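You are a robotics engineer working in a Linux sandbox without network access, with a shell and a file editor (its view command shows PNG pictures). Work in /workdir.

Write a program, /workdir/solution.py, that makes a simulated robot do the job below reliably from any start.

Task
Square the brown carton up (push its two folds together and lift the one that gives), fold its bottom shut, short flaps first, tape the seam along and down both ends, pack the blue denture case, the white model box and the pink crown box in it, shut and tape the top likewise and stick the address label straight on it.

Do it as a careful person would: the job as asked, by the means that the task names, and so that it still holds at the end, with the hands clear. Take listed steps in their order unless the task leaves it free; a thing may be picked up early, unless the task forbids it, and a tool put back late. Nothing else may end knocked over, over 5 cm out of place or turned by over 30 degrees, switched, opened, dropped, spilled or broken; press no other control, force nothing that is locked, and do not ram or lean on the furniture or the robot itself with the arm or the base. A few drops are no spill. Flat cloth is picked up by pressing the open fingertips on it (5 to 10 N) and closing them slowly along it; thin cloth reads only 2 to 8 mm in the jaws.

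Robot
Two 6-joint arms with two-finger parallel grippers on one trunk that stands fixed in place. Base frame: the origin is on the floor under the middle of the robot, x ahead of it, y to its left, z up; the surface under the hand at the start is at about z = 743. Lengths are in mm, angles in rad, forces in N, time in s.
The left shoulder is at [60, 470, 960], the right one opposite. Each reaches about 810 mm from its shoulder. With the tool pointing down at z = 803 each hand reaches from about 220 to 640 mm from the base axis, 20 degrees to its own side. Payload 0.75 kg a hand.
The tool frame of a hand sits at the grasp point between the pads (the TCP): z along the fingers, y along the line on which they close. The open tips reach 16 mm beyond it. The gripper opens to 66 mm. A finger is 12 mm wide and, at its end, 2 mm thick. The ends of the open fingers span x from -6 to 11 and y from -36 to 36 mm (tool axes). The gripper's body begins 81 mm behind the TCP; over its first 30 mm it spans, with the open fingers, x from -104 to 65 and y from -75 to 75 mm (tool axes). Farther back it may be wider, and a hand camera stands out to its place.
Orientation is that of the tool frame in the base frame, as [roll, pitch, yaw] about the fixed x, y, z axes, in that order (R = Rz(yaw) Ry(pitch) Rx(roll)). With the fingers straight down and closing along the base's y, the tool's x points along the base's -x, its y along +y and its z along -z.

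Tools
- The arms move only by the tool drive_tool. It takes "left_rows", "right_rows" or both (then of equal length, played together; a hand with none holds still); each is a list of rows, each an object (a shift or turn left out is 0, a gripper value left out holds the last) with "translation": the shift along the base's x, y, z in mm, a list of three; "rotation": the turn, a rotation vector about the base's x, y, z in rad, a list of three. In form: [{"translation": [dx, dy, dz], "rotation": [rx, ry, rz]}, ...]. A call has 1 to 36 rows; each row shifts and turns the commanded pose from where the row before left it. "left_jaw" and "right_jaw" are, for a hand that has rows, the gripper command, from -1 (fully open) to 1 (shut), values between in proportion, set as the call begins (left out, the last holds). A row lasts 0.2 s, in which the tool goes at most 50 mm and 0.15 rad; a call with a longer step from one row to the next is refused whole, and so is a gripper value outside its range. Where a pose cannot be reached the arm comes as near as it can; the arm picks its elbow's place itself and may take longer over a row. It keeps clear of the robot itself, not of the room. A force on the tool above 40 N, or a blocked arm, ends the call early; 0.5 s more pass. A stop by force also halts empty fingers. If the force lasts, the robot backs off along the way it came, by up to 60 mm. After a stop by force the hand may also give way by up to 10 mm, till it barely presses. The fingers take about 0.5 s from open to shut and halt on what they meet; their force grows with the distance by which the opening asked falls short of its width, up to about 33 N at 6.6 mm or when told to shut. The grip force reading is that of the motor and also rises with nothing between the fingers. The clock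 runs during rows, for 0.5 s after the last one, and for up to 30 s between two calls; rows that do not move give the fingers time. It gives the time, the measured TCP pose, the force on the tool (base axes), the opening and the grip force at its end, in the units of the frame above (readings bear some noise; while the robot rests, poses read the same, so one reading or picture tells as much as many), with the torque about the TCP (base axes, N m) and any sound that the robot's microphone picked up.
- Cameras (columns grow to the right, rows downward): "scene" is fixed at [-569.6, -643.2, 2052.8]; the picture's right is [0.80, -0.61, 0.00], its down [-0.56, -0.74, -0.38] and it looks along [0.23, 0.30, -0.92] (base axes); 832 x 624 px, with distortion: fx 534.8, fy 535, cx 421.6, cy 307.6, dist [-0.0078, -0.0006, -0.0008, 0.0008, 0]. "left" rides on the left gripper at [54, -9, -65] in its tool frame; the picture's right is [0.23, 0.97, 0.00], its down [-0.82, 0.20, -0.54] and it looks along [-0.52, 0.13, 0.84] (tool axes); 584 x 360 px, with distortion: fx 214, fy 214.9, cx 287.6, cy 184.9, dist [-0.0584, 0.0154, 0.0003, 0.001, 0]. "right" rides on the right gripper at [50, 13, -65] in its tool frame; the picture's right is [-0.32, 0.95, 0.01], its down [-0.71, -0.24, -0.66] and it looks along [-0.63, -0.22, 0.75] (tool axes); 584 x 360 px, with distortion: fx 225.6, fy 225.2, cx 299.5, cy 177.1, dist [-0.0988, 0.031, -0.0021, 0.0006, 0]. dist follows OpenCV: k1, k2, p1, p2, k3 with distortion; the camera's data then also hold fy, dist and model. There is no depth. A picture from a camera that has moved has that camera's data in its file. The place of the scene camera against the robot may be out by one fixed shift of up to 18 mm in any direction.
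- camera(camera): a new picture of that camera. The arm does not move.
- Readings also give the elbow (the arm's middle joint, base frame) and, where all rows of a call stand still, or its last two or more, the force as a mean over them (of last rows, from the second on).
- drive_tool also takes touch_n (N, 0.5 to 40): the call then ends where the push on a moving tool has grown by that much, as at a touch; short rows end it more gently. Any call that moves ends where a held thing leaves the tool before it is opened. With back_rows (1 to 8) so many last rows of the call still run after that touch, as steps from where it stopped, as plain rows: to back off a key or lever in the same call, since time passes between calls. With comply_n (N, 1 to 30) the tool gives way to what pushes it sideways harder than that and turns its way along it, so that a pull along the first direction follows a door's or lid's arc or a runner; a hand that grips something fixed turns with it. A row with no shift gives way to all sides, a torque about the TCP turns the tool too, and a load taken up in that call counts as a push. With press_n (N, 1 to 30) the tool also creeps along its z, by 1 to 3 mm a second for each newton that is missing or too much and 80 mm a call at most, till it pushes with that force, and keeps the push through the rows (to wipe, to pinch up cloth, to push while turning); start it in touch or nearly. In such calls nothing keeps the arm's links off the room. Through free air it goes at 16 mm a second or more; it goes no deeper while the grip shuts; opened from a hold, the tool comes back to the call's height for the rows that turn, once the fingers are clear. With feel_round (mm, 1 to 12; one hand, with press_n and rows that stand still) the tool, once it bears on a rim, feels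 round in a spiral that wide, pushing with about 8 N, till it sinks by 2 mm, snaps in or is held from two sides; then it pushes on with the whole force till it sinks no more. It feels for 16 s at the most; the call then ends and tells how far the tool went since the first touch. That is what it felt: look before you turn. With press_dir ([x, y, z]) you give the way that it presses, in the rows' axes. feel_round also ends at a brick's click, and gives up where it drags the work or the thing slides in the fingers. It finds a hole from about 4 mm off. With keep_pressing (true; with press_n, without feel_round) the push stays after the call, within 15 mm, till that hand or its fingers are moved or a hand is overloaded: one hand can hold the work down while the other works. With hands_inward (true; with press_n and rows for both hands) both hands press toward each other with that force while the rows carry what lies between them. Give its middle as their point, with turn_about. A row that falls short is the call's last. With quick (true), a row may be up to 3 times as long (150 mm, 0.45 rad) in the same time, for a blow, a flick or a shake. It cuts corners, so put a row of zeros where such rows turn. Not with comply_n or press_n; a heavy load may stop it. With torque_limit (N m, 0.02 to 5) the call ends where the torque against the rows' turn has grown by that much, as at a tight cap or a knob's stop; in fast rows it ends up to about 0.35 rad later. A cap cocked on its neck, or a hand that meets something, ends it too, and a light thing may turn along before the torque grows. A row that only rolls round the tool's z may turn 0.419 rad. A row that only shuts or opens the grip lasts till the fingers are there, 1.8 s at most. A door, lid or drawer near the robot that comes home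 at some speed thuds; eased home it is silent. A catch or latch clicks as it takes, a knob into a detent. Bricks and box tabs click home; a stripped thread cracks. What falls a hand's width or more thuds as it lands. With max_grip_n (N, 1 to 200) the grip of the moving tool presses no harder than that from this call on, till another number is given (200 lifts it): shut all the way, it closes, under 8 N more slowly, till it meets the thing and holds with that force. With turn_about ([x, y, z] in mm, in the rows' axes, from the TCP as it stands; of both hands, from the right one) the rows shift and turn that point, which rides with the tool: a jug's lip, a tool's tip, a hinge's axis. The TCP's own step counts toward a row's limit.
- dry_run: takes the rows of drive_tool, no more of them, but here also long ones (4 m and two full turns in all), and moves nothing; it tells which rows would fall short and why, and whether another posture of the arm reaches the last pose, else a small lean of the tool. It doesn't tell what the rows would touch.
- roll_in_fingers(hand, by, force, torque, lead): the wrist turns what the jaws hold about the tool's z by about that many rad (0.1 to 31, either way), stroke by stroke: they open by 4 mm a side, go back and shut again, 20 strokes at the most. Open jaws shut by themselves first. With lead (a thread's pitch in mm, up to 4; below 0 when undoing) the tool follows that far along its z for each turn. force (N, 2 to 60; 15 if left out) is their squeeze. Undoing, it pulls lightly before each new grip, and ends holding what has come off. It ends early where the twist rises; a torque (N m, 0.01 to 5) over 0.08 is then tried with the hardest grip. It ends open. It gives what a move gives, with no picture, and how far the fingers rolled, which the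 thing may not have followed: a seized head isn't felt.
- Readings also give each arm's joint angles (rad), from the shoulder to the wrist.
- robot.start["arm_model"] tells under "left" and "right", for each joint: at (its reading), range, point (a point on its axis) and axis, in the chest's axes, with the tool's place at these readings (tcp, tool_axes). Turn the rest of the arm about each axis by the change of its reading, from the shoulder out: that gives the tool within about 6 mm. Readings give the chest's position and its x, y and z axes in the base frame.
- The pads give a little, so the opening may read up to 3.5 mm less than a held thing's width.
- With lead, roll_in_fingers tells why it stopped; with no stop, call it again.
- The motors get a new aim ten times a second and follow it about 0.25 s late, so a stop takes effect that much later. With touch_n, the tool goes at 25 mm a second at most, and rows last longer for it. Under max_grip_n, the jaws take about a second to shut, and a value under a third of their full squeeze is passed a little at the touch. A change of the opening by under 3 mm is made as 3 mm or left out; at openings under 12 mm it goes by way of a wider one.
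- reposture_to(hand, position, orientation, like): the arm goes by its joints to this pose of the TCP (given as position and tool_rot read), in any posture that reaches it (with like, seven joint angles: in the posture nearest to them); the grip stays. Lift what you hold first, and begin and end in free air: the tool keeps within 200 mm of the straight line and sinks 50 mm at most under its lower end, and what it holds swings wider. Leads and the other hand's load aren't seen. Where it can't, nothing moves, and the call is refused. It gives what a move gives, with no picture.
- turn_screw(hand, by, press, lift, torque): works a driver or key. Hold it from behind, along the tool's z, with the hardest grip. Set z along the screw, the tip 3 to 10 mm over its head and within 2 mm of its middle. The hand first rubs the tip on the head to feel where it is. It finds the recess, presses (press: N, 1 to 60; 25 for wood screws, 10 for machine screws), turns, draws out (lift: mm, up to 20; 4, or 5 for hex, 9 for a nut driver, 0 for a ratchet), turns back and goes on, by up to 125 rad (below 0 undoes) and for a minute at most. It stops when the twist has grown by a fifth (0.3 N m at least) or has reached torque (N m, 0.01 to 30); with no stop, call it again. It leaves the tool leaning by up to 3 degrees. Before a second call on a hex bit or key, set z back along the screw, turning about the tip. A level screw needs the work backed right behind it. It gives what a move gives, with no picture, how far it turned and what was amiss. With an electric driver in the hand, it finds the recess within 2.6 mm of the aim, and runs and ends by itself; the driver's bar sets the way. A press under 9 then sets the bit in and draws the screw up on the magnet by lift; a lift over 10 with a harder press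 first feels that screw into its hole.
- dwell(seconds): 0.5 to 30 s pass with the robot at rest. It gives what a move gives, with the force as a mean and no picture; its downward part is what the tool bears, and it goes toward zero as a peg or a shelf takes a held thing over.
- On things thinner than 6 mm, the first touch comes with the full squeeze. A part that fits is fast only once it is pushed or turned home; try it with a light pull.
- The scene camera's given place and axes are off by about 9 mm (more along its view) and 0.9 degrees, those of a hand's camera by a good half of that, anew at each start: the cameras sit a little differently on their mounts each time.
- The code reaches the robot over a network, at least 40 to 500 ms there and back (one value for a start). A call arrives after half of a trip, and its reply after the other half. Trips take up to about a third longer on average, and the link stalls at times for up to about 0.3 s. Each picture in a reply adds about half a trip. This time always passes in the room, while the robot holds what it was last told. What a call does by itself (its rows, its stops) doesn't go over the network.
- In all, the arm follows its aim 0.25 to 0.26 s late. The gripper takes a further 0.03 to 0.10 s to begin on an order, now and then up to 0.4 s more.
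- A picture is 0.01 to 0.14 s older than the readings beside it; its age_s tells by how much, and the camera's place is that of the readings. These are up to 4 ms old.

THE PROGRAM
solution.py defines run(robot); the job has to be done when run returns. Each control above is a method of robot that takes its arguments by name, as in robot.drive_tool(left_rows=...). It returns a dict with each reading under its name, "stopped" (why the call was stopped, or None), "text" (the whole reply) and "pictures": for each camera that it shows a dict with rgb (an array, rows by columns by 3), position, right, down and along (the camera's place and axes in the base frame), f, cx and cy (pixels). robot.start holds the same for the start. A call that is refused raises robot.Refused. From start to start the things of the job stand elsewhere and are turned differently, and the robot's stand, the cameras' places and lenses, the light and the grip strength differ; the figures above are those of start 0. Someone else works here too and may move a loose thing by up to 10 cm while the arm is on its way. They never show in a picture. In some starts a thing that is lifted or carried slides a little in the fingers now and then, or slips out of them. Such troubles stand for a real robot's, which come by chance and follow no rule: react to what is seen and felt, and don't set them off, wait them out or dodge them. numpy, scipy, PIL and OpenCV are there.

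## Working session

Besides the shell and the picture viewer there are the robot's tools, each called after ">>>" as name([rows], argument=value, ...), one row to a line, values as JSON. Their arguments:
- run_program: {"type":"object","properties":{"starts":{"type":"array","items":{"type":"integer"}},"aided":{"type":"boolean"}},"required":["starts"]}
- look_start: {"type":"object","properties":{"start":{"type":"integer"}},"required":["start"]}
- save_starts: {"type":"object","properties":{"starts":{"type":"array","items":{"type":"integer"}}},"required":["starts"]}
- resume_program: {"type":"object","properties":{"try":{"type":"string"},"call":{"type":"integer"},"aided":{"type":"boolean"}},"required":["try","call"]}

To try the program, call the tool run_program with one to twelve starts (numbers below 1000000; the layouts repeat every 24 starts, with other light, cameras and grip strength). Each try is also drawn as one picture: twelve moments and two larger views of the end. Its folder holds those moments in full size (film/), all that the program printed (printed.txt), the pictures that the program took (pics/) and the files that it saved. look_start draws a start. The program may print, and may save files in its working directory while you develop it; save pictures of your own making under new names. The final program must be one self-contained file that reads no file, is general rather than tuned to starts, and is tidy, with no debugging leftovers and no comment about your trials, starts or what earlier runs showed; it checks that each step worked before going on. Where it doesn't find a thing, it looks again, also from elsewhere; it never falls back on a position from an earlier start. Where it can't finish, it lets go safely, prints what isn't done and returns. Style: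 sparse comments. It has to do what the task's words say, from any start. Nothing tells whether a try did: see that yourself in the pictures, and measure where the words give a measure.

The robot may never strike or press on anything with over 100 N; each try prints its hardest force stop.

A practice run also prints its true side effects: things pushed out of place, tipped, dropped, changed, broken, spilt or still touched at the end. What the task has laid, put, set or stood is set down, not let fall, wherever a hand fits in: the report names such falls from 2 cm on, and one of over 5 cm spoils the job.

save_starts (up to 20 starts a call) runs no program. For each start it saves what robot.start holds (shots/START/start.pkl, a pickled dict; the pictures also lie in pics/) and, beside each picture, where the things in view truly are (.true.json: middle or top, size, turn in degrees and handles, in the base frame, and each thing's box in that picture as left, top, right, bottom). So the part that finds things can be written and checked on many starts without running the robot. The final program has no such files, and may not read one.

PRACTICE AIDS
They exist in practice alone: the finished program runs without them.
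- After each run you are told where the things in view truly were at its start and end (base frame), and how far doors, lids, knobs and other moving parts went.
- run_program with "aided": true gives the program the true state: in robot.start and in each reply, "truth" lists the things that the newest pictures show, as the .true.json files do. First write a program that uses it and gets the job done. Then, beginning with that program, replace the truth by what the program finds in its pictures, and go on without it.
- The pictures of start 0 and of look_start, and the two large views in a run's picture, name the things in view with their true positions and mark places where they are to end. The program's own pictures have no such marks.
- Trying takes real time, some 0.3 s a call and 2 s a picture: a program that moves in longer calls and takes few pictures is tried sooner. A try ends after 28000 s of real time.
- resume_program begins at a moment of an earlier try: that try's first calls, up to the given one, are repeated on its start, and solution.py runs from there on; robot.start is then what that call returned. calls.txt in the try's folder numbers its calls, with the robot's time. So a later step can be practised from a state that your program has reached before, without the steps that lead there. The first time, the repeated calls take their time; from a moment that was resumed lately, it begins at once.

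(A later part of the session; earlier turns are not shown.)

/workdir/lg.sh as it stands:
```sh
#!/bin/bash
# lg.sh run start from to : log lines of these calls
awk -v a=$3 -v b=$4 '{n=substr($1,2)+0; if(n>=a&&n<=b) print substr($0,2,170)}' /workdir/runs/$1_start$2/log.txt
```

```bash
cd /workdir && cat src/b_arm.py
```

```text
# ---------------------------------------------------------------- arms

UPPER, FORE, HAND, KINK = 305.85, 300.0, 199.7, 0.196
Q_MIN = vec(-3.05, -1.81, 0.33, -3.05, -1.83, -3.05)
Q_MAX = vec(3.05, 1.22, 3.0, 3.05, 2.19, 3.05)
FRICTION = rad([0.2, 0.65, 0.48, 0.15, 0.12, 0.3])
STIFFNESS = vec(55, 265, 227, 100, 150, 15) * 1000
SHOULDER, OPEN = vec(60, 470, 960), 66.0
CAMERA = vec(52, 0, -65)
FINGER = vec((2, 2, 11, 5), (1, 4, 0, 8), (-1, 7, -15, 12), (-12, 11, -35, 13), (6, 11, -35, 13), (-20, 13, -55, 14),
             (8, 13, -55, 14))
PALM = vec(*[(-7, y, -86, 21) for y in range(-56, 57, 28)], (0, 0, -115, 26), (0, 0, -148, 42), (0, 0, -200, 33),
           (52, 0, -78, 18), (-88, 0, -113, 28), (-50, 0, -118, 14))
NO_LOAD = np.zeros((0, 4))


class Arm:
    """One arm. Poses and joints are true ones: the readings plus the calibrated joint offsets."""

    def __init__(self, name, reading):
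        self.name = name
        self.side = 1 if name == 'left' else -1
        self.shoulder = SHOULDER * (1, self.side, 1)
        self.signs = vec(-self.side, 1, 1, -self.side, 1, -self.side)
        self.offset, self.seat, self.eye = np.zeros(6), NONE, Pose()
        self.gap = OPEN
        self.unload()
        self.read(reading)
        self.sight = reading['pictures'][name]['along'] @ self.raw.R
        self.restart(adrift=True)

    def unload(self):
        self.load, self.weight, self.least_width = NO_LOAD, 0, -1

    def adjust(self, offset, seat, eye):
        shift = seat - self.seat
        self.shoulder, self.raw, self.aim = self.shoulder + shift, self.raw.shifted(shift), self.aim.shifted(shift)
        self.goal_q = self.goal_q + offset - self.offset
        self.offset, self.seat, self.eye = offset, seat, eye

    def chain(self, q):
        a = deg(q)
        base = rz(a[0])
        elbow = self.shoulder + base @ vec(np.sin(q[1] + KINK), 0, np.cos(q[1] + KINK)) * UPPER
        fore = base @ ry(a[1] + a[2]) @ rz(a[3])
        wrist = elbow + fore[:, 2] * FORE
        R = fore @ ry(a[4]) @ rz(a[5])
        points = np.array([self.shoulder, self.shoulder, elbow, wrist, wrist, wrist])
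        hinges = np.array([UP, base[:, 1], base[:, 1], fore[:, 2], fore[:, 1], R[:, 2]])
        return Pose(wrist + R[:, 2] * HAND, R), points, hinges

    def fk(self, q):
        return self.chain(q)[0]

    def ik(self, pose, near=None):
        w = pose.p - pose.R[:, 2] * HAND - self.shoulder
        c = (w @ w - UPPER ** 2 - FORE ** 2) / (2 * UPPER * FORE)
        bend = np.arccos(min(max(c, -1), 1)) - max(c - 1, 0)
        lean = np.arctan2(np.hypot(w[0], w[1]), w[2]) - np.arctan2(FORE * np.sin(bend), UPPER + FORE * np.cos(bend))
        waist = np.arctan2(w[1], w[0])
        M = (rz(deg(waist)) @ ry(deg(lean + bend))).T @ pose.R
        both = [vec(waist, lean - KINK, bend + KINK, np.arctan2(s * M[1, 2], s * M[0, 2]),
                    s * np.arccos(min(max(M[2, 2], -1), 1)), np.arctan2(s * M[2, 1], -s * M[2, 0])) for s in (1, -1)]
        if near is None:
            return both
        return min((near + wrap(q - near) for q in both), key=lambda q: norm(q - near))

    def room(self, q):
        """The least distance of a joint from its limit, of the arm from full stretch, or of the hand from the forearm."""
        folded = max(1.85 - abs(q[4]), np.cos(q[5]) * np.sign(q[4]) + 0.5)
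        stretched = 0.76 * (q[2] - KINK) * abs(q[2] - KINK) - 0.05
        return min(np.delete(q - self.offset - Q_MIN, 2).min(), (Q_MAX - q + self.offset).min(), stretched, folded)

    def balls(self, q, gap=None):
        pose, points, _ = self.chain(q)
        finger = FINGER + vec(0, (max(self.gap, self.width) if gap is None else gap) / 2, 0, 0)
        upper = points[1] + np.arange(4)[:, None] / 4 * (points[2] - points[1])
        fore = points[2] + np.arange(8)[:, None] / 7 * (points[3] - points[2])
        return np.vstack([carried(pose, np.vstack([finger, finger * vec(1, -1, 1, 1), PALM, self.load])),
                          np.column_stack([np.vstack([upper, fore]), np.full(12, 33)])])

    def plan(self, poses, things=(), gap=None):
        """The better way through the poses: its margin (mm) to things, limits and wrist flips, and its postures."""
        poses = filled(poses)
        allowed = [2.5 * a.angle_to(b) + norm(b.p - a.p) / 150 for a, b in zip(poses, poses[1:])]
        found = []
        for q in self.ik(poses[0]):
            track = [q]
            for pose in poses[1:]:
                track.append(self.ik(pose, track[-1]))
            flip = (abs(np.diff(track, axis=0))[:, 3] - allowed).max(initial=0)
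            bent = min(p[4] * np.sign(q[4]) for p in track) if allowed else 1
            margin = min(100 * min(map(self.room, track)), 40 - 60 * flip, 150 * bent - 10)
            found.append((min(margin, 25) - norm(q - self.goal_q), margin, track))
        _, margin, track = max(found, key=lambda f: f[0])
        if margin <= 0:
            return margin - 100, track
        if things:
            margin = min(margin, clearance([self.balls(q, gap) for q in track], things).min())
        return margin, track

    def sag(self, q):
        pose, points, hinges = self.chain(q)
        hand = pose.R[:, 2] - 0.12 * pose.R[:, 0]
        fore = hand + hinges[3]
        levers = np.array([hand, fore + 2.4 * unit(points[2] - points[1]), fore, hand, hand, hand])
        return rad(vec(0, 0.42, 0.42, 0.47, 0.2, 0.6)) * (np.cross(UP, levers) * hinges).sum(1)

    def give(self, q, force):
        pose, points, hinges = self.chain(q)
        return np.cross(hinges, pose.p - points) @ force / STIFFNESS

    def spring(self, q, force):
        return self.fk(q + self.give(q, force)).p - self.fk(q).p

    def read(self, reading):
        get = lambda key: np.array(reading[f'{self.name}_{key}'], float)
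        self.raw = Pose(get('position') + self.seat, Rotation.from_euler('xyz', get('tool_rot')).as_matrix())
        self.raw_q = np.delete(get('joint angles'), 2) * self.signs
        self.force, self.width = get('wrist_force'), float(get('grip_width'))

    @property
    def q(self):
        return self.raw_q + self.offset

    @property
    def pose(self):
        return self.fk(self.q) @ self.fk(self.raw_q).inv() @ self.raw

    @property
    def goal(self):
        return self.fk(self.goal_q)

    @property
    def lag(self):
        return self.goal.p - self.pose.p

    def restart(self, adrift=False):
        """Takes the arm's place as its goal. While it is adrift, the robot's commanded pose is only a guess."""
        self.aim = self.fk(self.raw_q - self.sag(self.q)) if adrift else self.raw
        self.goal_q, self.adrift = self.q, adrift
        self.way, self.trim, self.push = np.zeros(6), np.zeros(6), NONE

    def want(self, q, push):
        """The command that brings the joints to q, with allowance for sag, friction and the wanted push."""
        step = q - self.goal_q
        self.way = np.clip(self.way + (step + self.give(q, push - self.push)) / rad(0.15), -1, 1)
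        self.trim *= np.exp(-norm(step[:3]) / 0.6)
        self.goal_q, self.push = q, push
        extra = self.way * FRICTION + self.trim + self.give(q, push + UP * self.weight) - self.sag(q)
        return np.clip(q - self.offset + extra, Q_MIN - 0.02, Q_MAX + 0.02)

    def row(self, q, push):
        aim = self.fk(self.want(q, push))
        shift, spin = aim.p - self.aim.p, turn_of(aim.R @ self.aim.R.T)
        part = min(1, 49.5 / max(norm(shift), 1e-9), 0.148 / max(norm(spin), 1e-9))
        self.aim = self.aim.toward(aim, part)
        return {'translation': (shift * part).tolist(), 'rotation': (spin * part).tolist()}

    def correct(self):
        miss = self.goal_q - self.q
        far = abs(miss) > rad(vec(0.07, 0.07, 0.1, 0.15, 0.15, 0.4))
        way = np.where(far, np.sign(miss), self.way)
        self.trim += np.where(far, np.clip(miss, -0.05, 0.05), 0) - 0.15 * (way - self.way) * FRICTION
        self.way = way


def between(a, b, fine=1.0):
    """Postures from a (left out) to b, a row apart."""
    d = abs(b - a)
    rows = int(fine * max(d @ vec(600, 600, 450, 150, 200, 0) / 55, d.sum() / 0.2, d.max() / 0.12)) + 1
    return list(np.linspace(a, b, rows + 1)[1:])


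class Rig:
    """Moves the two arms and keeps them clear of the known things."""

    def __init__(self, robot):
        self.robot = robot
        self.left, self.right = self.arms = [Arm(name, robot.start) for name in ('left', 'right')]
        self.stopped, self.heard = None, ''
        self.things = {'stand': [span((-200, -600, 0), (187, 600, 845))]}

    def other(self, arm):
        return self.right if arm is self.left else self.left

    def free_arms(self):
        return [arm for arm in self.arms if not len(arm.load)]

    def around(self, *but):
        return [thing for name, things in self.things.items() if name not in but for thing in things]

    def obstacles(self, arm):
        other = self.other(arm)
        return self.around() + [other.balls(other.q) * (1, 1, 1, 1.6)]

    def play(self, tracks, pushes=None, gaps=None, hold=0, **options):
        """Runs the arms along lists of postures. Tells whether they got through."""
        pushes, gaps = pushes or {}, gaps or {}
        arms = [a for a in self.arms if a in tracks or a in gaps or a in pushes]
        rows = max([len(t) for t in tracks.values()] + [1]) + hold
        for arm, gap in gaps.items():
            arm.gap = gap
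            options[arm.name + '_jaw'] = float(np.clip(1 - 2 * gap / OPEN, -1, 1))
        before = {a: a.push for a in arms}
        for first in range(0, rows, 36):
            for arm in arms:
                track = tracks.get(arm) or [arm.goal_q]
                change = pushes.get(arm, before[arm]) - before[arm]
                options[arm.name + '_rows'] = [
                    arm.row(track[min(i, len(track) - 1)], before[arm] + change * min(1, (i + 1) / min(3, rows)))
                    for i in range(first, min(first + 36, rows))]
            if not self.note(self.robot.drive_tool(**options), arms):
                return False
        return True

    def note(self, reply, moved):
        short = [arm for arm in moved if f'{arm.name} hand out of reach' in reply['text']]
        self.stopped = reply['stopped'] or ('out of reach' if short else None)
        self.heard += ''.join(line for line in reply['text'].splitlines() if line.startswith('heard'))
        for arm in self.arms:
            arm.read(reply)
        for arm in moved if reply['stopped'] else short:
            arm.restart(adrift=not reply['stopped'])
        for arm in self.arms:
            if arm.width < arm.least_width:
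                arm.unload()
                raise Failed(f'a thing has slipped out of the {arm.name} hand')
        return not self.stopped

    def move(self, ways, step=35, spin=0.11, tries=3, **options):
        """Takes each arm along straight lines through its poses, in step with the other."""
        ways = {a: [a.goal] + (w if isinstance(w, list) else [w]) for a, w in ways.items()}
        tracks = {a: [] for a in ways}
        for leg in range(1, max(map(len, ways.values()), default=0)):
            ends = {a: w[leg - 1:leg + 1] for a, w in ways.items() if leg < len(w)}
            rows = max(a.steps_to(b, step, spin) for a, b in ends.values())
            for (arm, (a, b)), i in itertools.product(ends.items(), range(rows)):
                last = (tracks[arm] or [arm.goal_q])[-1]
                q = arm.ik(a.toward(b, (i + 1) / rows), last)
                if arm.room(q) < min(-0.04, arm.room(last)):
                    raise Failed(f'the {arm.name} arm does not reach {b.p.round()}')
                tracks[arm].append(q)
        if self.play(tracks, **options):
            return
        if 'left the tool' not in self.stopped or not tries:
            raise Failed(self.stopped)
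        self.move({arm: way[-1] for arm, way in ways.items()}, step, spin, tries - 1, **options)

    def route(self, arm, goal):
        """A chain of postures to the goal that stays clear of the things and of the other arm."""
        things = self.obstacles(arm)
        ends = [arm.goal_q, goal]
        at_ends = clearance([arm.balls(q) for q in ends], things)

        def free(qs):
            need = np.minimum((at_ends - 3 + 40 * cdist(qs, ends)).min(1), 18)
            return (clearance([arm.balls(q) for q in qs], things) > need).all() and min(map(arm.room, qs)) > -0.1

        if free(between(*ends, 2)):
            return ends
        random = np.random.default_rng(0)
        nodes = [arm.ik(arm.fk(q).ahead(-back).raised(up), q)
                 for q in ends for back, up in ((0, 70), (0, 160), (70, 0), (70, 90))]
        nodes += [q - vec(0, up, 0, 0, 0, 0) for q in ends + [sum(ends) / 2] for up in (0.15, 0.4)]
        for spread in (0, 0.25, 0.6):
            nodes += [q + spread * (random.normal(size=6) - vec(0, 1, 0, 0, 0, 0)) for q in np.linspace(*ends, 25) if spread]
            usable = ends + [q for q in nodes if free([q])]
            cost, sound = cdist(usable, usable, w=vec(4, 4, 3, 1, 1, 0.5)) + 0.2, set()
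            while (before := shortest_path(cost, indices=0, return_predecessors=True)[1])[1] >= 0:
                chain = [1]
                while chain[0]:
                    chain.insert(0, before[chain[0]])
                for i, j in zip(chain, chain[1:]):
                    if (i, j) not in sound and not free(between(usable[i], usable[j], 2)):
                        cost[i, j] = cost[j, i] = np.inf
                        break
                    sound.add((i, j))
                else:
                    return [usable[i] for i in chain]
        raise Failed(f'no free way for the {arm.name} arm')

    def hop(self, arm, q, splits=3):
        """Takes the arm to a posture by its joints, which also works with a straight wrist or elbow."""
        start = arm.goal_q
        want = arm.want(q, NONE)
        aim = arm.fk(want)
        try:
            reply = self.robot.reposture_to(hand=arm.name, position=aim.p.tolist(),
                                            orientation=Rotation.from_matrix(aim.R).as_euler('xyz').tolist(),
                                            like=np.insert(want * arm.signs, 2, 0).tolist())
        except self.robot.Refused:
            arm.goal_q = start
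            if not splits:
                return self.play({arm: between(start, q)})
            return self.hop(arm, (start + q) / 2, splits - 1) and self.hop(arm, q, splits - 1)
        arm.aim, arm.adrift = aim, False
        return self.note(reply, [arm])

    def go(self, arm, goal, gap=None):
        """Takes an arm through free air to a posture."""
        gaps = {} if gap in (None, arm.gap) else {arm: gap}
        arm.gap = gaps.get(arm, arm.gap)
        for _ in range(3):
            chain = self.route(arm, goal)
            track = chain[:1] + [q for a, b in zip(chain, chain[1:]) for q in between(a, b)]
            for straight, group in itertools.groupby(zip(track, track[1:]), lambda s: any(abs(q[4]) < 0.2 or q[2] < 0.28 for q in s)):
                part = [b for _, b in group]
                if straight:
                    stops = [q for q in part[:-1] if any(np.allclose(q, c) for c in chain)] + part[-1:]
                    through = (not gaps or self.jaws(gaps)) and all(self.hop(arm, q) for q in stops)
                else:
                    through = self.play({arm: part}, pushes={arm: NONE}, gaps=gaps, hold=3 * (bool(gaps) and len(part) < 4))
                gaps = {}
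                if not through:
                    break
            if not self.stopped and (arm.adrift or norm(arm.lag) > 15):
                self.hop(arm, goal, 0)
            if norm(arm.pose.p - arm.fk(goal).p) < 25 and abs(arm.q - goal).max() < 0.8 and not self.stopped:
                return
        raise Failed(f'the {arm.name} arm was held up on its way')

    def reach(self, ways, gap=None):
        """Takes each arm to the first of its poses, in a posture that suits the others."""
        plans = {arm: arm.plan(poses) for arm, poses in ways.items()}
        for arm, (_, track) in plans.items():
            if min(map(arm.room, track)) < -0.03:
                raise Failed(f'the work is out of reach of the {arm.name} arm')
        for arm, (_, track) in plans.items():
            self.go(arm, track[0], gap)

    def lift(self, height, *arms):
        """Raises the hands, and draws them back where they would get out of reach."""
        ways = {}
        for arm in arms or self.arms:
            options = [arm.goal.shifted(height * (UP + k * unit(arm.shoulder - arm.goal.p) * (1, 1, 0))) for k in (0, 0.3, 0.6)]
            options = [arm.ik(pose, arm.goal_q) for pose in options] + [arm.goal_q - vec(0, height / 400, 0, 0, 0, 0)]
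            ways[arm] = arm.fk(max(options, key=lambda q: min(arm.room(q), q[4] * np.sign(arm.goal_q[4]) - 0.12, 0.03)))
        self.move(ways, 20, pushes=dict.fromkeys(ways, NONE))

    def back_off(self):
        """Stops pushing, parts empty fingers and raises the hands from wherever they have got to."""
        for arm in self.arms:
            arm.goal_q, arm.trim = arm.q, np.zeros(6)
        for arm in self.free_arms():
            arm.unload()
        self.play({}, pushes=dict.fromkeys(self.arms, NONE), hold=3, gaps={arm: max(arm.gap, 40) for arm in self.free_arms()})
        self.lift(110)

    def settle(self, *arms, within=1.2, tries=3):
        for _ in range(tries):
            off = [a for a in arms if norm(a.lag) > within or a.pose.angle_to(a.goal) > 0.01 * within]
            if not off:
                break
            for arm in off:
                arm.correct()
            self.play({a: [a.goal_q] for a in off})

    def jaws(self, gaps, hold=3, **options):
        return self.play({}, gaps=gaps, hold=hold, **options)

    def press(self, pushes, hold=2):
        return self.play({}, pushes=pushes, hold=hold)

    def bear_down(self, most):
        """Presses harder until the hands are down at their goals."""
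        for _ in range(3):
            high = [arm for arm in self.arms if arm.lag[2] < -1 and arm.push[2] > -most]
            if high and not self.stopped:
                self.press({arm: vec(*arm.push[:2], max(arm.push[2] + arm.lag[2] / arm.spring(arm.goal_q, UP)[2], -most))
                            for arm in high}, 1)
```

```bash
cd /workdir && cat src/k_pack.py src/y_job.py
```

```text
# ---------------------------------------------------------------- packing

SLOT, LEAN, DEPTH = 39, 13, 16


def entry_y(tilt):
    """How far past the carton's middle the fingertips must be for the hand's camera to clear the long flap."""
    return 107 * sind(tilt) + 63 * cosd(tilt) - 62


def box_grip(size, heading, pitch):
    """The hand on a box, in the box's frame."""
    length = size[heading % 180 // 90]
    ahead = np.clip(entry_y(pitch) + length / 2 - 58, 0, length / 2 - 15) if pitch < 35 else 16 - length / 3
    return Pose(R=rz(heading)) @ tip_at((ahead, 0, max(size[2] - DEPTH, 11)), pointing(pitch))


def picking_way(hand):
    return [hand.ahead(-60).raised(50), hand.ahead(-50).raised(15), hand.ahead(-18).raised(12), hand]


def edging_way(hand, width, side):
    """For a box nearly as wide as the jaws: one finger goes down first and nudges it clear of the other."""
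    across, tip = side * hand.R[:, 1], Pose(hand @ (2.5, side * OPEN / 2, 16))
    leaning = tip @ Pose(R=Rotation.from_rotvec(rad(16) * np.cross(UP, across)).as_matrix()) @ tip.inv() @ hand
    return [pose.shifted(across * (out - (OPEN - width) / 2) + UP * up)
            for pose, out, up in ((leaning, 8, 28), (leaning, 8, 7), (leaning, -1, 7), (hand, -3, 3), (hand, -3, 0))]


def box_load(size, grip):
    return carried(grip.inv(), np.column_stack([CORNERS * (size / 2 - 8) + UP * size[2] / 2, np.full(8, 12)]))


def box_width(size, grip):
    return abs(grip.R[:, 1]) @ size


class Packing(Bench):
    def __init__(self, robot):
        super().__init__(robot)
        self.packed, self.in_hand = {}, None

    def packing_way(self, box, arm, grip, slot, side):
        """The hand's way down between the flaps. The small box goes onto the low one."""
        base, low = frame(self.carton.x), self.boxes[0]
        tilt = np.clip(deg(np.arccos(-grip.R[2, 2])), 14, 28)
        x, support = SLOT * slot, 2 * BOARD
        if box is self.boxes[2]:
            x = np.clip(self.packed[low][0], -SLOT, SLOT) if low in self.packed else x
            support += low.x[6]
        y = side * entry_y(tilt)
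        pose = lambda x, y, z, lean: tip_at((x, y, z), ry(-lean) @ pointing(tilt, 90 * side))
        corners = (pose(0, 0, 0, LEAN * slot) @ grip.inv() @ Block(Pose(UP * box.x[6] / 2), box.x[4:])).corners
        z, middle = max(support - corners[:, 2].min() - 2, 59 - tilt), -corners[:, 1].mean()
        stops = ((10 * arm.side, middle, 218, 22 * arm.side), (10 * arm.side, middle, 170, 16 * arm.side),
                 (8 * arm.side, y + 3 * side, 130, 8 * arm.side), (14 * slot, y + 3 * side, z + 42, 2 * slot),
                 (x, y + 2 * side, z + 24, LEAN * slot), (x, y, z, LEAN * slot))
        return [base @ pose(*stop) for stop in stops]

    def grips(self, box, pitches):
        return [box_grip(box.x[4:], heading, pitch) for pitch in pitches for heading in range(0, 360, 90 if box.x[4] < 55 else 180)]

    def picking_margin(self, box, spot, arm, grip):
        load, arm.load, gap = arm.load, box_load(box.x[4:], grip), min(box_width(box.x[4:], grip) + 20, OPEN)
        margin = self.margin({arm: picking_way(spot @ grip)}, box.name, 'table', gap=gap)
        arm.load = load
        return min(margin, arm.plan([spot @ grip], self.things['table'], gap)[0] + 5)

    def plan_packing(self, box, spot):
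        """The arm, grip, slot and side that get the box from the spot into the carton, and their margin."""
        taken = [np.sign(self.packed[other][0]) for other in self.boxes[:2] if other in self.packed]
        slots = (taken + [1])[:1] if box is self.boxes[2] else [slot for slot in (-1, 1) if slot not in taken]

        def entry(arm, grip):
            return choose(itertools.product(slots, (1, -1)),
                          lambda how: self.margin({arm: self.packing_way(box, arm, grip, *how)}, 'carton'))

        (arm, grip), margin = choose(
            ((arm, grip) for grip in self.grips(box, (22, 16, 28, 10, 34, 3)) for arm in self.arms),
            lambda o: m - 50 if (m := self.picking_margin(box, spot, *o)) < 0 else min(m, entry(*o)[1]))
        return (arm, grip, *entry(arm, grip)[0]), margin

    def plan_fetching(self, box):
        """The arms and grips with which the box can be picked up at all, the best first."""
        options = [(min(self.picking_margin(box, frame(box.x), arm, grip), 8) - 5 * (grip.R[2, 2] > -0.8), arm, grip)
                   for grip in self.grips(box, (10, 0, 22, 33, -12, 45, 55, 65)) for arm in self.arms]
        return sorted(options, key=lambda option: -option[0])

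    def pick_up(self, box, arm, grip):
        way = lambda: picking_way(frame(box.x) @ grip)
        self.reach({arm: way()}, OPEN)
        for stop in (1, 2):
            self.move({arm: way()[stop]}, 20)
            self.settle(arm, within=(3, 1)[stop - 1])
            self.confirm(box, arm)
        down, width = way()[3:], box_width(box.x[4:], grip)
        if width > OPEN - 12:
            ways = (edging_way(down[0], width, side) for side in (1, -1))
            edging, margin = choose(ways, lambda poses: self.margin({arm: poses}, box.name, 'table'), 12)
            down = edging if margin > 0 else down
        elif width < OPEN - 24:
            self.jaws({arm: width + 20}, 1)
        for pose in down:
            self.move({arm: pose}, 6, hold=1)
            if arm.lag[2] < -7:
                raise Failed(f'a finger has landed on the {box.name}')
            self.settle(arm, within=2.5, tries=1)
        self.jaws({arm: 0}, 6, max_grip_n=15)
        trace('picked', box.name, arm.name, box.x[4:].round(), arm.width, len(down))
        if abs(arm.width - width) > 6:
            self.jaws({arm: OPEN})
            raise Failed(f'the fingers have missed the {box.name}')
        del self.things[box.name]
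        arm.load, arm.least_width, self.in_hand = box_load(box.x[4:], grip), 15, (box, arm, grip)
        self.move({arm: way()[2::-1]}, 15)

    def set_down(self, way):
        """Carries the box along the way, lets go and comes back."""
        box, arm, grip = self.in_hand
        self.reach({arm: way})
        for part in (way[:1], way[1:-3], way[-3:-1]):
            self.move({arm: part}, 14)
            if norm(arm.lag) > 12:
                self.move({arm: way[0]}, 14)
                raise Failed(f'the {box.name} is held up on its way down')
            self.settle(arm, within=2, tries=2)
        self.move({arm: way[-1]}, 4, hold=1)
        lies = arm.pose @ grip.inv()
        box.x = changed(box.x, range(4), (*lies.p, lies.yaw))
        self.in_hand = None
        arm.unload()
        self.jaws({arm: min(arm.width + 14, OPEN)}, max_grip_n=200)
        self.move({arm: way[-2::-1]}, 12)

    def set_on_table(self, spot):
        box, _, grip = self.in_hand
        self.set_down(picking_way((spot @ grip).raised(-1)))
        self.put(box, changed(box.x, 2, self.floor))

    def bring_near(self, box):
        packer = self.left if distance(self.left, self.carton.x[:3]) < 595 else self.right
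        self.move_box(box, packer, self.things['carton'], lambda spot: self.plan_packing(box, spot)[1])

    def move_box(self, box, taker, keep_off, later):
        """Moves a box to a free spot on the table, within the taker's reach and with a margin for what comes later."""
        def cost(placed, yaw):
            outline = placed(rim_points(*box.x[4:6] / 2))
            far = [distance(arm, placed(NONE)[:, 0]) for arm in (options[0][0], taker)]
            return (beyond(np.max(far, axis=0), 540, 50) + beyond(-self.table_room(outline).min(1), -15, 5)
                    + beyond(-self.elbow_room(outline, box.name).min(1), -25, 8) + norm(outline.mean(1) - box.x[:3], axis=1) / 1500
                    + beyond(-clearance(np.insert(placed(UP * 50), 3, 0, -1), keep_off), -110, 20))

        options = sorted(self.plan_fetching(box), key=lambda option: (option[1] is not taker) - option[0])
        if options[0][0] < -10:
            raise Failed(f'the {box.name} is out of reach')
        options = [option[1:] for option in options[:6] if option[0] >= min(options[0][0] - 2, 5)]
        carrier = lambda spot: choose(options, lambda option: self.picking_margin(box, spot, *option))
        spot, margin = choose(self.spots(cost, range(0, 360, 20), 25),
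                              lambda s: m - 150 if (m := carrier(s)[1]) < 0 else min(m, later(s)), 8, 150)
        arm, grip = carrier(spot)[0]
        trace('pack', 'relay', box.name[:5], arm.name, round(deg(np.arccos(-grip.R[2, 2]))), spot.p[:2], round(margin))
        self.station(self.other(arm))
        self.pick_up(box, arm, grip)
        self.set_on_table(spot)
        self.locate(box, [arm])

    def look_inside(self, box):
        """Notes the box as packed if it is seen to lie in the carton."""
        base, views = frame(self.carton.x), []
        peeks = lambda arm, side: [base @ tip_at((x, 8 * side, 150), ry(-16 * arm.side) @ pointing(0, 90 * side)) for x in (-20, 20)]
        arms = sorted(self.arms, key=lambda arm: norm(arm.pose.p - base.p))
        (arm, side), _ = choose(itertools.product(arms, (1, -1)), lambda o: self.margin({o[0]: peeks(*o)}, 'carton'))
        for pose in peeks(arm, side):
            self.reach({arm: [pose]}, OPEN)
            views += self.pictures(arm)
        for support in [0] + [other.x[6] for other in self.packed if box is self.boxes[2]]:
            x, share = box.find(views, (base.p - 110, base.p + 110), self.floor + 7 + support)
            place = base.inv() @ x[:3]
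            trace('inside', box.name, place.round(), round(share, 2))
            if share > SURE and (abs(place[:2]) < (85, 60)).all():
                self.packed[box] = place
                break
        self.lift(70, arm)

    def put_back(self, box):
        if self.in_hand and self.in_hand[0] is box and len(self.in_hand[1].load):
            self.attempt(lambda: self.set_on_table(frame(box.x)))

    def recover(self, box):
        """Puts back a box that is still in the hand, or finds out where it has got to."""
        self.put_back(box)
        self.in_hand = None
        self.locate_carton()
        if box.name not in self.things:
            box.tumbled = True
            if not self.carton.lying:
                self.look_inside(box)
        if box not in self.packed:
            self.search(box)

    def pack_box(self, box, arm, grip, slot, side):
        self.locate_carton()
        self.station(self.other(arm))
        self.pick_up(box, arm, grip)
        self.set_down(self.packing_way(box, arm, grip, slot, side))
        self.look_inside(box)
        if box not in self.packed:
            raise Failed(f'the {box.name} is not to be seen in the carton')

    def pack(self):
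        moved = []
        for _ in range(14):
            ready = [box for box in self.boxes[:2 + (self.boxes[0] in self.packed)] if box not in self.packed]
            if not ready:
                return
            (box, (plan, _)), margin = choose(((b, self.plan_packing(b, frame(b.x))) for b in ready),
                                              lambda o: o[1][1] + 6 * moved.count(o[0]), 4)
            if margin >= 4:
                trace('pack', box.name[:5], plan[0].name, round(deg(np.arccos(-plan[1].R[2, 2]))), *plan[2:], round(margin))
            else:
                box = choose(ready, lambda b: self.plan_fetching(b)[0][0], 4)[0]
                moved.append(box)
            if not self.attempt(lambda: self.pack_box(box, *plan) if margin >= 4 else self.bring_near(box)):
                self.recover(box)
        raise Failed('the boxes do not get into the carton')


# ---------------------------------------------------------------- the job

class Job(Squaring, Folding, Taping, Packing, Labelling):
    def packing_spots(self, arm, reach):
        def cost(placed, yaw):
            gaps = [norm(placed(rim_points(104, 74)) - box.x[:3], axis=-1).min(1) for box in self.boxes]
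            return (self.room_cost(placed, yaw, 5) + ((distance(arm, placed(NONE)[:, 0]) - reach) / 14) ** 2
                    + sum(beyond(-gap, -100, 20) for gap in gaps))
        return (spot for spot in self.spots(cost, YAWS[::2]) if distance(arm, spot.p) < 585)

    def work_margin(self, rim):
        return min([self.margin(ways, 'carton') for ways in self.folding_ways(rim)]
                   + [self.margin(ways, 'carton', self.gun.name) for ways in self.taping_ways(rim)])

    def clear_space(self):
        """Moves aside a box that leaves the carton no spot within easy reach of both hands."""
        margin = lambda spot: min(self.work_margin(spot.raised(HEIGHT + FLAP)), self.standing_room(spot) - 20)
        for _ in range(3):
            if choose(self.work_spots(), margin, 15, 30)[1] >= 15:
                return
            boxes = {box.name: self.things.pop(box.name) for box in self.boxes}
            wanted = [Block(choose(self.work_spots(), margin, 15)[0], (LENGTH + 100, WIDTH, 200))]
            self.things.update(boxes)
            box = choose(sorted(self.boxes, key=lambda b: wanted[0].distance(b.x[:3])), lambda b: self.plan_fetching(b)[0][0], 4)[0]
            if not self.attempt(lambda: self.move_box(box, self.left, wanted, lambda spot: wanted[0].distance(spot.p) - 70)):
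                self.recover(box)

    def turn(self, spots, later):
        for gap in (CLAMP, 26, 46, CLAMP):
            if self.carton.x[4] > SKEW and self.carton.lying:
                self.square()
            self.slide_for(self.turning_spots, lambda spot: 3 * self.lifting_margin(spot), (0, -15))
            if self.turn_over(spots(), later, gap):
                return
        raise Failed('the carton does not turn over')

    def stand_on_top(self):
        self.turn(self.work_spots, lambda spot: self.work_margin(spot.raised(HEIGHT + FLAP)) / 2)

    def lay_on_side(self):
        self.turn(lambda: self.turning_spots(flaps=45), lambda spot: self.plan_turn(self.carton.turned(spot), spot)[1])

    def stand_upright(self):
        def fetching(blocks):
            lying, self.things['carton'] = self.things['carton'], blocks
            margins = [self.plan_fetching(box)[0][0] for box in self.boxes]
            self.things['carton'] = lying
            return vec(*margins)

        def later(spot):
            upright, margin = self.carton.turned(spot), self.standing_room(spot) - 12
            return margin if margin < 0 else min(margin, 10 + min(fetching(upright.blocks(upright.x)) - unhindered))

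        unhindered = fetching([])
        self.turn(lambda: itertools.chain(itertools.islice(self.packing_spots(self.left, 565), 12),
                                          self.packing_spots(self.right, 415)), later)

    def keep_in_reach(self):
        """Slides the carton to where both hands can fold, tape and label it."""
        def margin(spot):
            rim = spot.raised(self.carton.rim.p[2] - self.floor)
            return min(self.work_margin(rim), 2 * self.plan_label(rim)[1] + 2 if self.packed else 99)
        self.slide_for(self.work_spots, margin, (6, 2, 0))

    def finish(self):
        """Puts down what the hands still hold and takes them clear."""
        if self.gun.name not in self.things and len(self.right.load):
            self.put_gun_away()
        for box in self.boxes:
            self.put_back(box)
        for arm in self.arms:
            self.attempt(lambda: self.station(arm))
        self.attempt(lambda: self.jaws(self.both(lambda e: OPEN)))


def run(robot):
    job = Job(robot)
    stages = [('find the things', job.survey), ('square the carton up', job.clear_space, job.square),
              ('fold the bottom shut', job.stand_on_top, job.keep_in_reach, job.fold_flaps), ('tape the bottom', job.keep_in_reach, job.tape),
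              ('pack the three things', job.lay_on_side, job.stand_upright, job.pack),
              ('fold the top shut', job.keep_in_reach, job.fold_flaps), ('tape the top', job.keep_in_reach, job.tape),
              ('stick the label on', job.stick_label)]
    try:
        while stages:
            for step in stages[0][1:]:
                step()
            del stages[0]
    except (Failed, robot.Refused) as trouble:
        print(f'Stopped: {trouble}. Not done: {", ".join(stage[0] for stage in stages)}.')
    job.finish()
```

```bash
cd /workdir && ./lg.sh 080 5 510 535
```

```text
510 > see blue 517 134 750 74 81 55 40 0.87 [([515.0, 136.0, 766.0], -106.0)]
511 pick_up:1987 L tip -357,143,-27 lag 1,-0,-2 push 0,0,0 F 6,9,-4 w66
512 pick_up:1987 L tip -357,144,-47 lag 1,-1,-3 push 0,0,0 F 1,2,3 w66
513 pick_up:1990 L tip -357,143,-51 lag 0,1,0 push 0,0,0 F -6,-6,2 w66
514 pick_up:1987 L tip -351,150,-51 lag -1,2,1 push 0,0,0 F -7,-9,1 w66
515 pick_up:1987 L tip -351,153,-62 lag -0,1,-1 push 0,0,0 F -9,-10,2 w66
516 pick_up:1987 L tip -350,154,-63 lag -1,0,-4 push 0,0,0 F -3,-3,3 w66
517 pick_up:1990 L tip -350,155,-66 lag -1,-0,-0 push 0,0,0 F -3,-4,2 w66
518 pick_up:1991 L tip -351,155,-68 lag -0,-1,1 push 0,0,0 F -4,-4,2 w57
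518 > picked blue denture case left [81. 55. 40.] 57.4 5
519 pick_up:1998 L tip -366,150,35 lag 2,1,8 push 0,0,0 F 0,-1,-4 w57
520 set_down:2003 L tip -262,-43,36 lag 1,3,4 push 0,0,0 F 12,6,-2 w57
521 set_down:2005 L tip -262,-43,36 lag 1,2,4 push 0,0,0 F 13,5,-0 w57
522 set_down:2009 L tip -261,-41,40 lag 1,1,-0 push 0,0,0 F -8,-5,-2 w57
523 set_down:2005 L tip -261,-41,41 lag 1,1,-1 push 0,0,0 F -10,-5,-2 w57
524 set_down:2005 L tip -255,-41,-36 lag 1,-4,-3 push 0,0,0 F 2,1,2 w57
525 set_down:2009 L tip -255,-45,-41 lag 0,-0,1 push 0,0,0 F 0,0,2 w57
526 set_down:2010 L tip -252,-47,-69 lag 0,0,-0 push 0,0,0 F 1,1,2 w57
527 set_down:2015 L tip -254,-49,-72 lag 2,2,3 push 0,0,0 F -5,-2,1 w66
528    heard: thud
528 set_down:2016 L tip -261,-44,37 lag 0,3,3 push 0,0,0 F -1,-1,-4 w66
529 look:1225 L tip -342,-83,92 lag 1,-1,-1 push 0,0,0 F 8,4,0 w66
532 look:1225 L tip -314,-140,116 lag 2,-1,0 push 0,0,0 F -8,-2,-2 w66
534 > see blue 186 -149 749 -12 83 57 38 0.00 [([924.0, -449.0, 26.0], -35.0)]
535 look:1225 L tip -381,-31,142 lag 1,1,0 push 0,0,0 F 8,5,1 w66
```

```bash
cd /workdir && ls runs/080_start5 runs/080_start5/film | head -60; sed -n 515,532p runs/080_start5/calls.txt | cut -c1-400; cat src/z_dev.py; cat exp/more_old.py | head -40
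```

```text
runs/080_start5:
120.pkl
170.pkl
201.pkl
269.pkl
286.pkl
436.pkl
467.pkl
498.pkl
calls.txt
fail.pkl
film
film.png
log.txt
pics
printed.txt
solution.py
v125.pkl
v137.pkl
v170.pkl
v196.pkl
v201.pkl
v219.pkl
v251.pkl
v269.pkl
v286.pkl
v290.pkl
v293.pkl
v307.pkl
v310.pkl
v316.pkl
v319.pkl
v325.pkl
v328.pkl
v334.pkl
v337.pkl
v341.pkl
v344.pkl
v365.pkl
v368.pkl
v371.pkl
v375.pkl
v378.pkl
v382.pkl
v385.pkl
v406.pkl
v409.pkl
v422.pkl
v425.pkl
v430.pkl
v433.pkl
v436.pkl
v462.pkl
v467.pkl
v493.pkl
v498.pkl
v504.pkl
v510.pkl
v531.pkl
v534.pkl
515 957.5 s drive_tool
516 958.6 s drive_tool
517 959.4 s drive_tool
518 962.0 s drive_tool
519 964.4 s drive_tool
520 966.9 s drive_tool
521 967.7 s drive_tool
522 968.5 s drive_tool
523 969.3 s drive_tool
524 971.3 s drive_tool
525 972.1 s drive_tool
526 974.5 s drive_tool
527 976.1 s drive_tool
528 978.7 s drive_tool
529 981.9 s drive_tool
530 983.0 s dwell
531 983.1 s camera
532 985.4 s drive_tool
import pickle, time, os, sys, traceback
np.set_printoptions(precision=1, suppress=True, linewidth=170)
class Spy:
    def __init__(s, robot, n=0, T=None):
        s.r = robot; s.start = robot.start; s.Refused = robot.Refused; s.n = n; s.T = T or {}; s.now = {}; s.fresh = set(); s.t0 = time.time()
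        s.note(robot.start); s.last = robot.start; s.file = open('log.txt', 'w')
    def note(s, o):
        if o.get('truth') is not None:
            s.now = {t['name']: t for t in o['truth']}; s.T.update(s.now); s.fresh |= set(s.now)
    def log(s, *a): print('#%d' % s.n, *a, file=s.file, flush=True)
    def __getattr__(s, name):
        if name.startswith('__'): raise AttributeError(name)
        def f(**kw):
            s.n += 1
            try: o = getattr(s.r, name)(**kw)
            except s.Refused as e:
                s.log('REFUSED', name, e); raise
            s.note(o)
            if name in ('drive_tool', 'reposture_to'):
                s.last = o; s.fresh = set()
                extra = [l for l in o['text'].split('\n') if l and not l.startswith(('left_', 'right_', 'left joints', 'right joints', 'chest', 'time', 'stops so far'))]
                if extra: s.log('  ', ' | '.join(extra)[:200])
            return o
        return f
    def state(s):
        out = []
        for n, t in s.now.items():
            if 'carton' in n and 'leaflet' not in n and 'inside' not in n and t.get('size', [0])[0] < 250:
                n = ''.join('k' if w == 'back' else w[0] for w in n.split()[2:] if w != 'flap') or 'C'
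                if n in ('kw', 'rw') or abs(t.get('now', 9)) < 2: continue
                out.append('%s=%d' % (n, t['now']) if 'now' in t else '%s=%s y%d t%d' % (n, [int(v) for v in t['centre']], t['yaw'], t['tilt']))
        return ' '.join(sorted(out))
class Pk(pickle.Pickler):
    def persistent_id(s, o):
        if isinstance(o, type) and globals().get(o.__name__) is o and o is not Rotation: return o.__name__
        if isinstance(o, Spy): return '@robot'
class Un(pickle.Unpickler):
    def persistent_load(s, n): return globals().get('spy') if n == '@robot' else globals()[n]
def dump(o, name):
    with open(name, 'wb') as f: Pk(f, 4).dump(o)
def undump(name):
    o = Un(open(name, 'rb')).load(); job = o[0] if isinstance(o, tuple) else o
    if isinstance(job, Job) and not hasattr(job, 'gun_home'):
        job.gun_home, job.in_hand = job.gun.x, None; job.packed = {b: vec(39 * s, 0, 0) for b, s in getattr(job, 'packed', {}).items()}
        for a in job.arms: a.least_width = -1
        for b, (s, r, p, d) in zip(job.boxes, (((83,57,38),8,(.625,.425,0),(3,4,2)),((78,54,46),0,(1,.3,.35),0),((45,37,25),4.5,(.74,.415,0),(0,1,2)))):
            b.size, b.radius, b.patch, b.tumbled, b.upright = vec(*s), r, p, False, True; b.x[4:] += d
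    if isinstance(job, Job):
        for a in job.arms: a.__dict__.setdefault('adrift', False)
    return o
def trace(*a):
    if 'spy' not in globals(): return print(*a)
    if a[0] == 'bare': a = ('bare', *['%d..%d' % (g[0], g[-1]) for g in np.split(a[1], np.flatnonzero(np.diff(a[1]) > 4) + 1) if len(g)])
    spy.log('>', *a)
    if a[0] == 'FAILED': print(spy.n, *a)
View.__getstate__ = lambda s: {k: v for k, v in s.__dict__.items() if k not in ('tone', 'lines', 'features')}
def instrument():
    acc, pic = Bench.accept, Bench.pictures
    def accept(s, thing, x, score):
        if s.space is not None or score < .5: trace('see', thing.name.split()[0], ' '.join('%.0f' % v for v in x), '%.2f' % score, spy.state() if thing is s.carton else [(t['centre'], t['yaw']) for n, t in spy.now.items() if n.endswith(thing.name)])
        return acc(s, thing, x, score)
    def pictures(s, *arms):
        v = pic(s, *arms); spy.now = {k: spy.T[k] for k in spy.fresh}
        if s.space is not None: dump((s, v, spy.now), 'v%d.pkl' % spy.n)
        return v
    note0 = Rig.note; map0 = Bench.map_table
    Bench.map_table = lambda s, views: (dump((s, views, spy.T, None), 'views.pkl'), map0(s, views))
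    def note(s, reply, moved):
        goals = {a: a.goal for a in moved}; push = {a: a.push for a in moved}; ok = note0(s, reply, moved)
        if moved and s.space is not None:
            C = frame(s.carton.x) if s.carton.lying else s.carton.rim; I = lambda v: ','.join('%.0f' % k for k in v)
            at = [f for f in traceback.extract_stack() if f.name not in Rig.__dict__ and f.name[0] != '<'][-1]
            spy.log('%s:%d' % (at.name, at.lineno), *['%s tip %s lag %s push %s F %s w%.0f' % (a.name[0].upper(), I(C.inv() @ (a.pose @ (2.5, 0, 16))), I(C.R.T @ (goals[a].p - a.pose.p)), I(C.R.T @ push[a]), I(C.R.T @ a.force), a.width) for a in moved])
        return ok
    Bench.accept, Bench.pictures, Rig.note = accept, pictures, note
def dev(robot, steps, state=None):
    global spy
    spy = Spy(robot); instrument()
    if state: job, spy.n, spy.T = undump('/workdir/runs/%s.pkl' % state)
    else: job = Job(spy)
    for step in steps.split():
        try: eval('job.' + step + '()' * ('(' not in step))
        except Failed as e: trace('FAILED', step, e, [f.name + ':%d' % f.lineno for f in traceback.extract_tb(e.__traceback__)[2:]]); dump((job, spy.n, spy.T), 'fail.pkl'); break
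        dump((job, spy.n, spy.T), '%d.pkl' % spy.n); trace('==', step, 'cpu %.0f' % time.process_time())
    return job
def true_grip(job):
    t = spy.now.get('red tape gun') if 'spy' in globals() else None
    if not t: return ''
    c, h = job.right.pose.inv() @ vec(*t['centre']), job.right.pose.inv() @ vec(*t['handles'][0]); d = c - h
    return 'true swing %.0f pry %.0f h %s' % (deg(np.arctan2(d[2], -d[0])), deg(np.arcsin(d[1] / norm(d)) - np.arctan2(17, 93)), h.round())
def watch(job, fn, cams=('left','right')):
    mv = Rig.move
    def move(s, *a, **k):
        r = mv(s, *a, **k)
        if traceback.extract_stack()[-2].name in fn.split(','):
            for c in cams: cv2.imwrite('w%d_%s.png' % (spy.n + 1, c), spy.camera(camera=c)['pictures'][c]['rgb'][..., ::-1])
            spy.now = {k: spy.T[k] for k in spy.fresh}; trace('watch', spy.state())
        return r
    Rig.move = move
Job.watch = watch
def once(s): s.turn_over(s.work_spots(), lambda spot: s.work_margin(spot.raised(HEIGHT + FLAP)))
Job.once = once
def trial(s, gap, force, toe, y=-5, z=38):
    c = s.carton; start = frame(c.x) @ Pose(EX * sind(c.x[4]) * z); h = c.middle(c.x).p[2] - s.floor
    def hand(st, e, out=0, steep=0):
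        p = clamp_pose(st, e, (y, z, 45, 12), out, steep); tip = Pose(p @ (3, 0, 16), st.R @ rx(45))
        return tip @ Pose(R=rz(-e * toe)) @ tip.inv() @ p
    s0 = start.raised(h); st = [s0, s0.raised(12), s0.raised(55)] + [s0.raised(100) @ Pose(R=rx(-a)) for a in (15, 30, 45, 60, 75, 90)]
    s.reach(s.both(lambda e: [hand(s0, e, 22, 16).raised(60)] + [hand(k, e) for k in st]), gap)
    s.move(s.both(lambda e: hand(s0, e, 13, 4))); s.settle(*s.arms, within=2); s.move(s.both(lambda e: hand(s0, e)), 5)
    s.press(s.both(lambda e: -e * force * s0.R[:, 0]))
    s.move(s.both(lambda e: [hand(k, e) for k in st]), 15)
    spy.camera(camera='scene'); t = spy.now.get('brown carton'); a = spy.state()
    if not t: spy.camera(camera='left'); a = spy.state()
    trace('trial', gap, force, toe, y, z, a)
    s.move(s.both(lambda e: [hand(k, e) for k in st[::-1]]), 15); s.press(s.both(lambda e: NONE))
    s.move(s.both(lambda e: [hand(s0, e, 15, 6), hand(s0, e, 32, 18).raised(90)]), 15); s.locate_carton()
Job.trial = trial
def probe(s):
    s.note(spy.start, s.arms); [a.restart() for a in s.arms]
    import re
    r = np.random.default_rng(0); out = []
    while len(out) < 260:
        e = r.choice([-1, 1]); a = s.arms[int(e > 0)]
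        p = clamp_pose(Pose((r.uniform(230, 380), r.uniform(-100, 100), 800), rz(-90 - e * r.uniform(0, 35))), e, (0, 0, r.uniform(-45, 90), r.uniform(12, 35)))
        m, t = a.plan([a.raw, p.raised(190), p])
        if m < 5 or clearance(a.balls(t[-1]), s.things['stand']) > 25: continue
        rows = [{'translation': (p.p + 190 * UP - a.aim.p).tolist(), 'rotation': turn_of(p.R @ a.aim.R.T).tolist()}] + [{'translation': [0, 0, -6]}] * 32
        out.append((a.name, p, spy.dry_run(**{a.name + '_rows': rows})['text']))
    dump(out, 'probe.pkl')
```

```bash
cd /workdir && cat runs/080_start5/printed.txt | head; ls runs/080_start5/pics | tail -40 | tr '\n' ' '; cat t1.py | head -60; cat env.py
```

```text
586 FAILED pack the blue denture case is not to be seen ['pack:2107', 'recover:2082', 'search:1244', 'locate:1235']
562_left.json 562_left.png 583_left.json 583_left.png 586_left.json 586_left.png 590_left.json 590_left.png 596_left.json 596_left.png 597_right.json 597_right.png 600_left.json 600_left.png 603_left.json 603_left.png 606_left.json 606_left.png 609_left.json 609_left.png 612_left.json 612_left.png 615_left.json 615_left.png 618_left.json 618_left.png 621_right.json 621_right.png 625_right.json 625_right.png 628_right.json 628_right.png 631_right.json 631_right.png 634_right.json 634_right.png 637_right.json 637_right.png 640_right.json 640_right.png exec(open('env.py').read())
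def draw(v,O,x,col=(255,0,0),k=2):
    im=cv2.resize(v.rgb,None,fx=k,fy=k,interpolation=cv2.INTER_CUBIC)
    for w,_,_,px,_ in O.seen(x):
        if w is v:
            for p in px: cv2.circle(im,tuple(np.rint((p+.5)*k-.5).astype(int).tolist()),1,col,-1)
    return im
def crop(v,O,x,k=3,r=40):
    c=np.clip(v.project(np.mean([b.pose.p for b in O.shape(x)],0))[0],r,np.array(v.size)-r).astype(int); return draw(v,O,x,k=k)[(c[1]-r)*k:(c[1]+r)*k,(c[0]-r)*k:(c[0]+r)*k]
def plan_view(job,polys=(),k=.36):
    im=cv2.resize(np.where(job.space>0,200,90).astype(np.uint8).T[::-1,::-1].copy(),None,fx=5*k,fy=5*k,interpolation=0); im=np.dstack([im]*3).copy()
    P=lambda p:np.rint((vec(AREA[1][1],AREA[1][0])-np.array(p)[...,1::-1])*k).astype(np.int32)
    for n,ts in job.things.items():
        for t in ts:
            if n in('table','stand'): continue
            if isinstance(t,Block): cv2.polylines(im,[cv2.convexHull(P(t.corners))],True,(120,60,0) if n=='carton' else (0,0,255))
            else: [cv2.circle(im,tuple(p.tolist()),1,(255,0,255)) for p in P(t)]
    for p,c in polys: cv2.polylines(im,[P(p)],True,c)
    return im
def why(a,poses):
    poses=filled(poses)
    for q in a.ik(poses[0]):
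        t=[q]
        for p in poses[1:]: t.append(a.ik(p,t[-1]))
        r=[a.room(q) for q in t]; i=int(np.argmin(r)); print('  ',a.name,'room %.2f at %d/%d'%(r[i],i,len(t)),deg(t[i]).round(),'first',deg(t[0]).round()[3:],'last',deg(t[-1]).round()[3:],'jump %.2f'%abs(np.diff(t,axis=0)).max(initial=0))
import glob as _g
for _f in sorted(_g.glob('/workdir/src/[a-z]_*.py')): exec(compile(open(_f).read(),_f,'exec'))
def sheet(ims,cols,scale=1,out='/workdir/v/a.png'):
    ims=[cv2.resize(i,None,fx=scale,fy=scale,interpolation=cv2.INTER_AREA if scale<1 else cv2.INTER_CUBIC) for i in ims]
    h=max(i.shape[0] for i in ims)+2; w=max(i.shape[1] for i in ims)+2
    M=np.zeros((h*((len(ims)-1)//cols+1),w*cols,3),np.uint8)
    for k,i in enumerate(ims): M[k//cols*h:k//cols*h+i.shape[0],k%cols*w:k%cols*w+i.shape[1]]=i
    cv2.imwrite(out,M[...,::-1])
```

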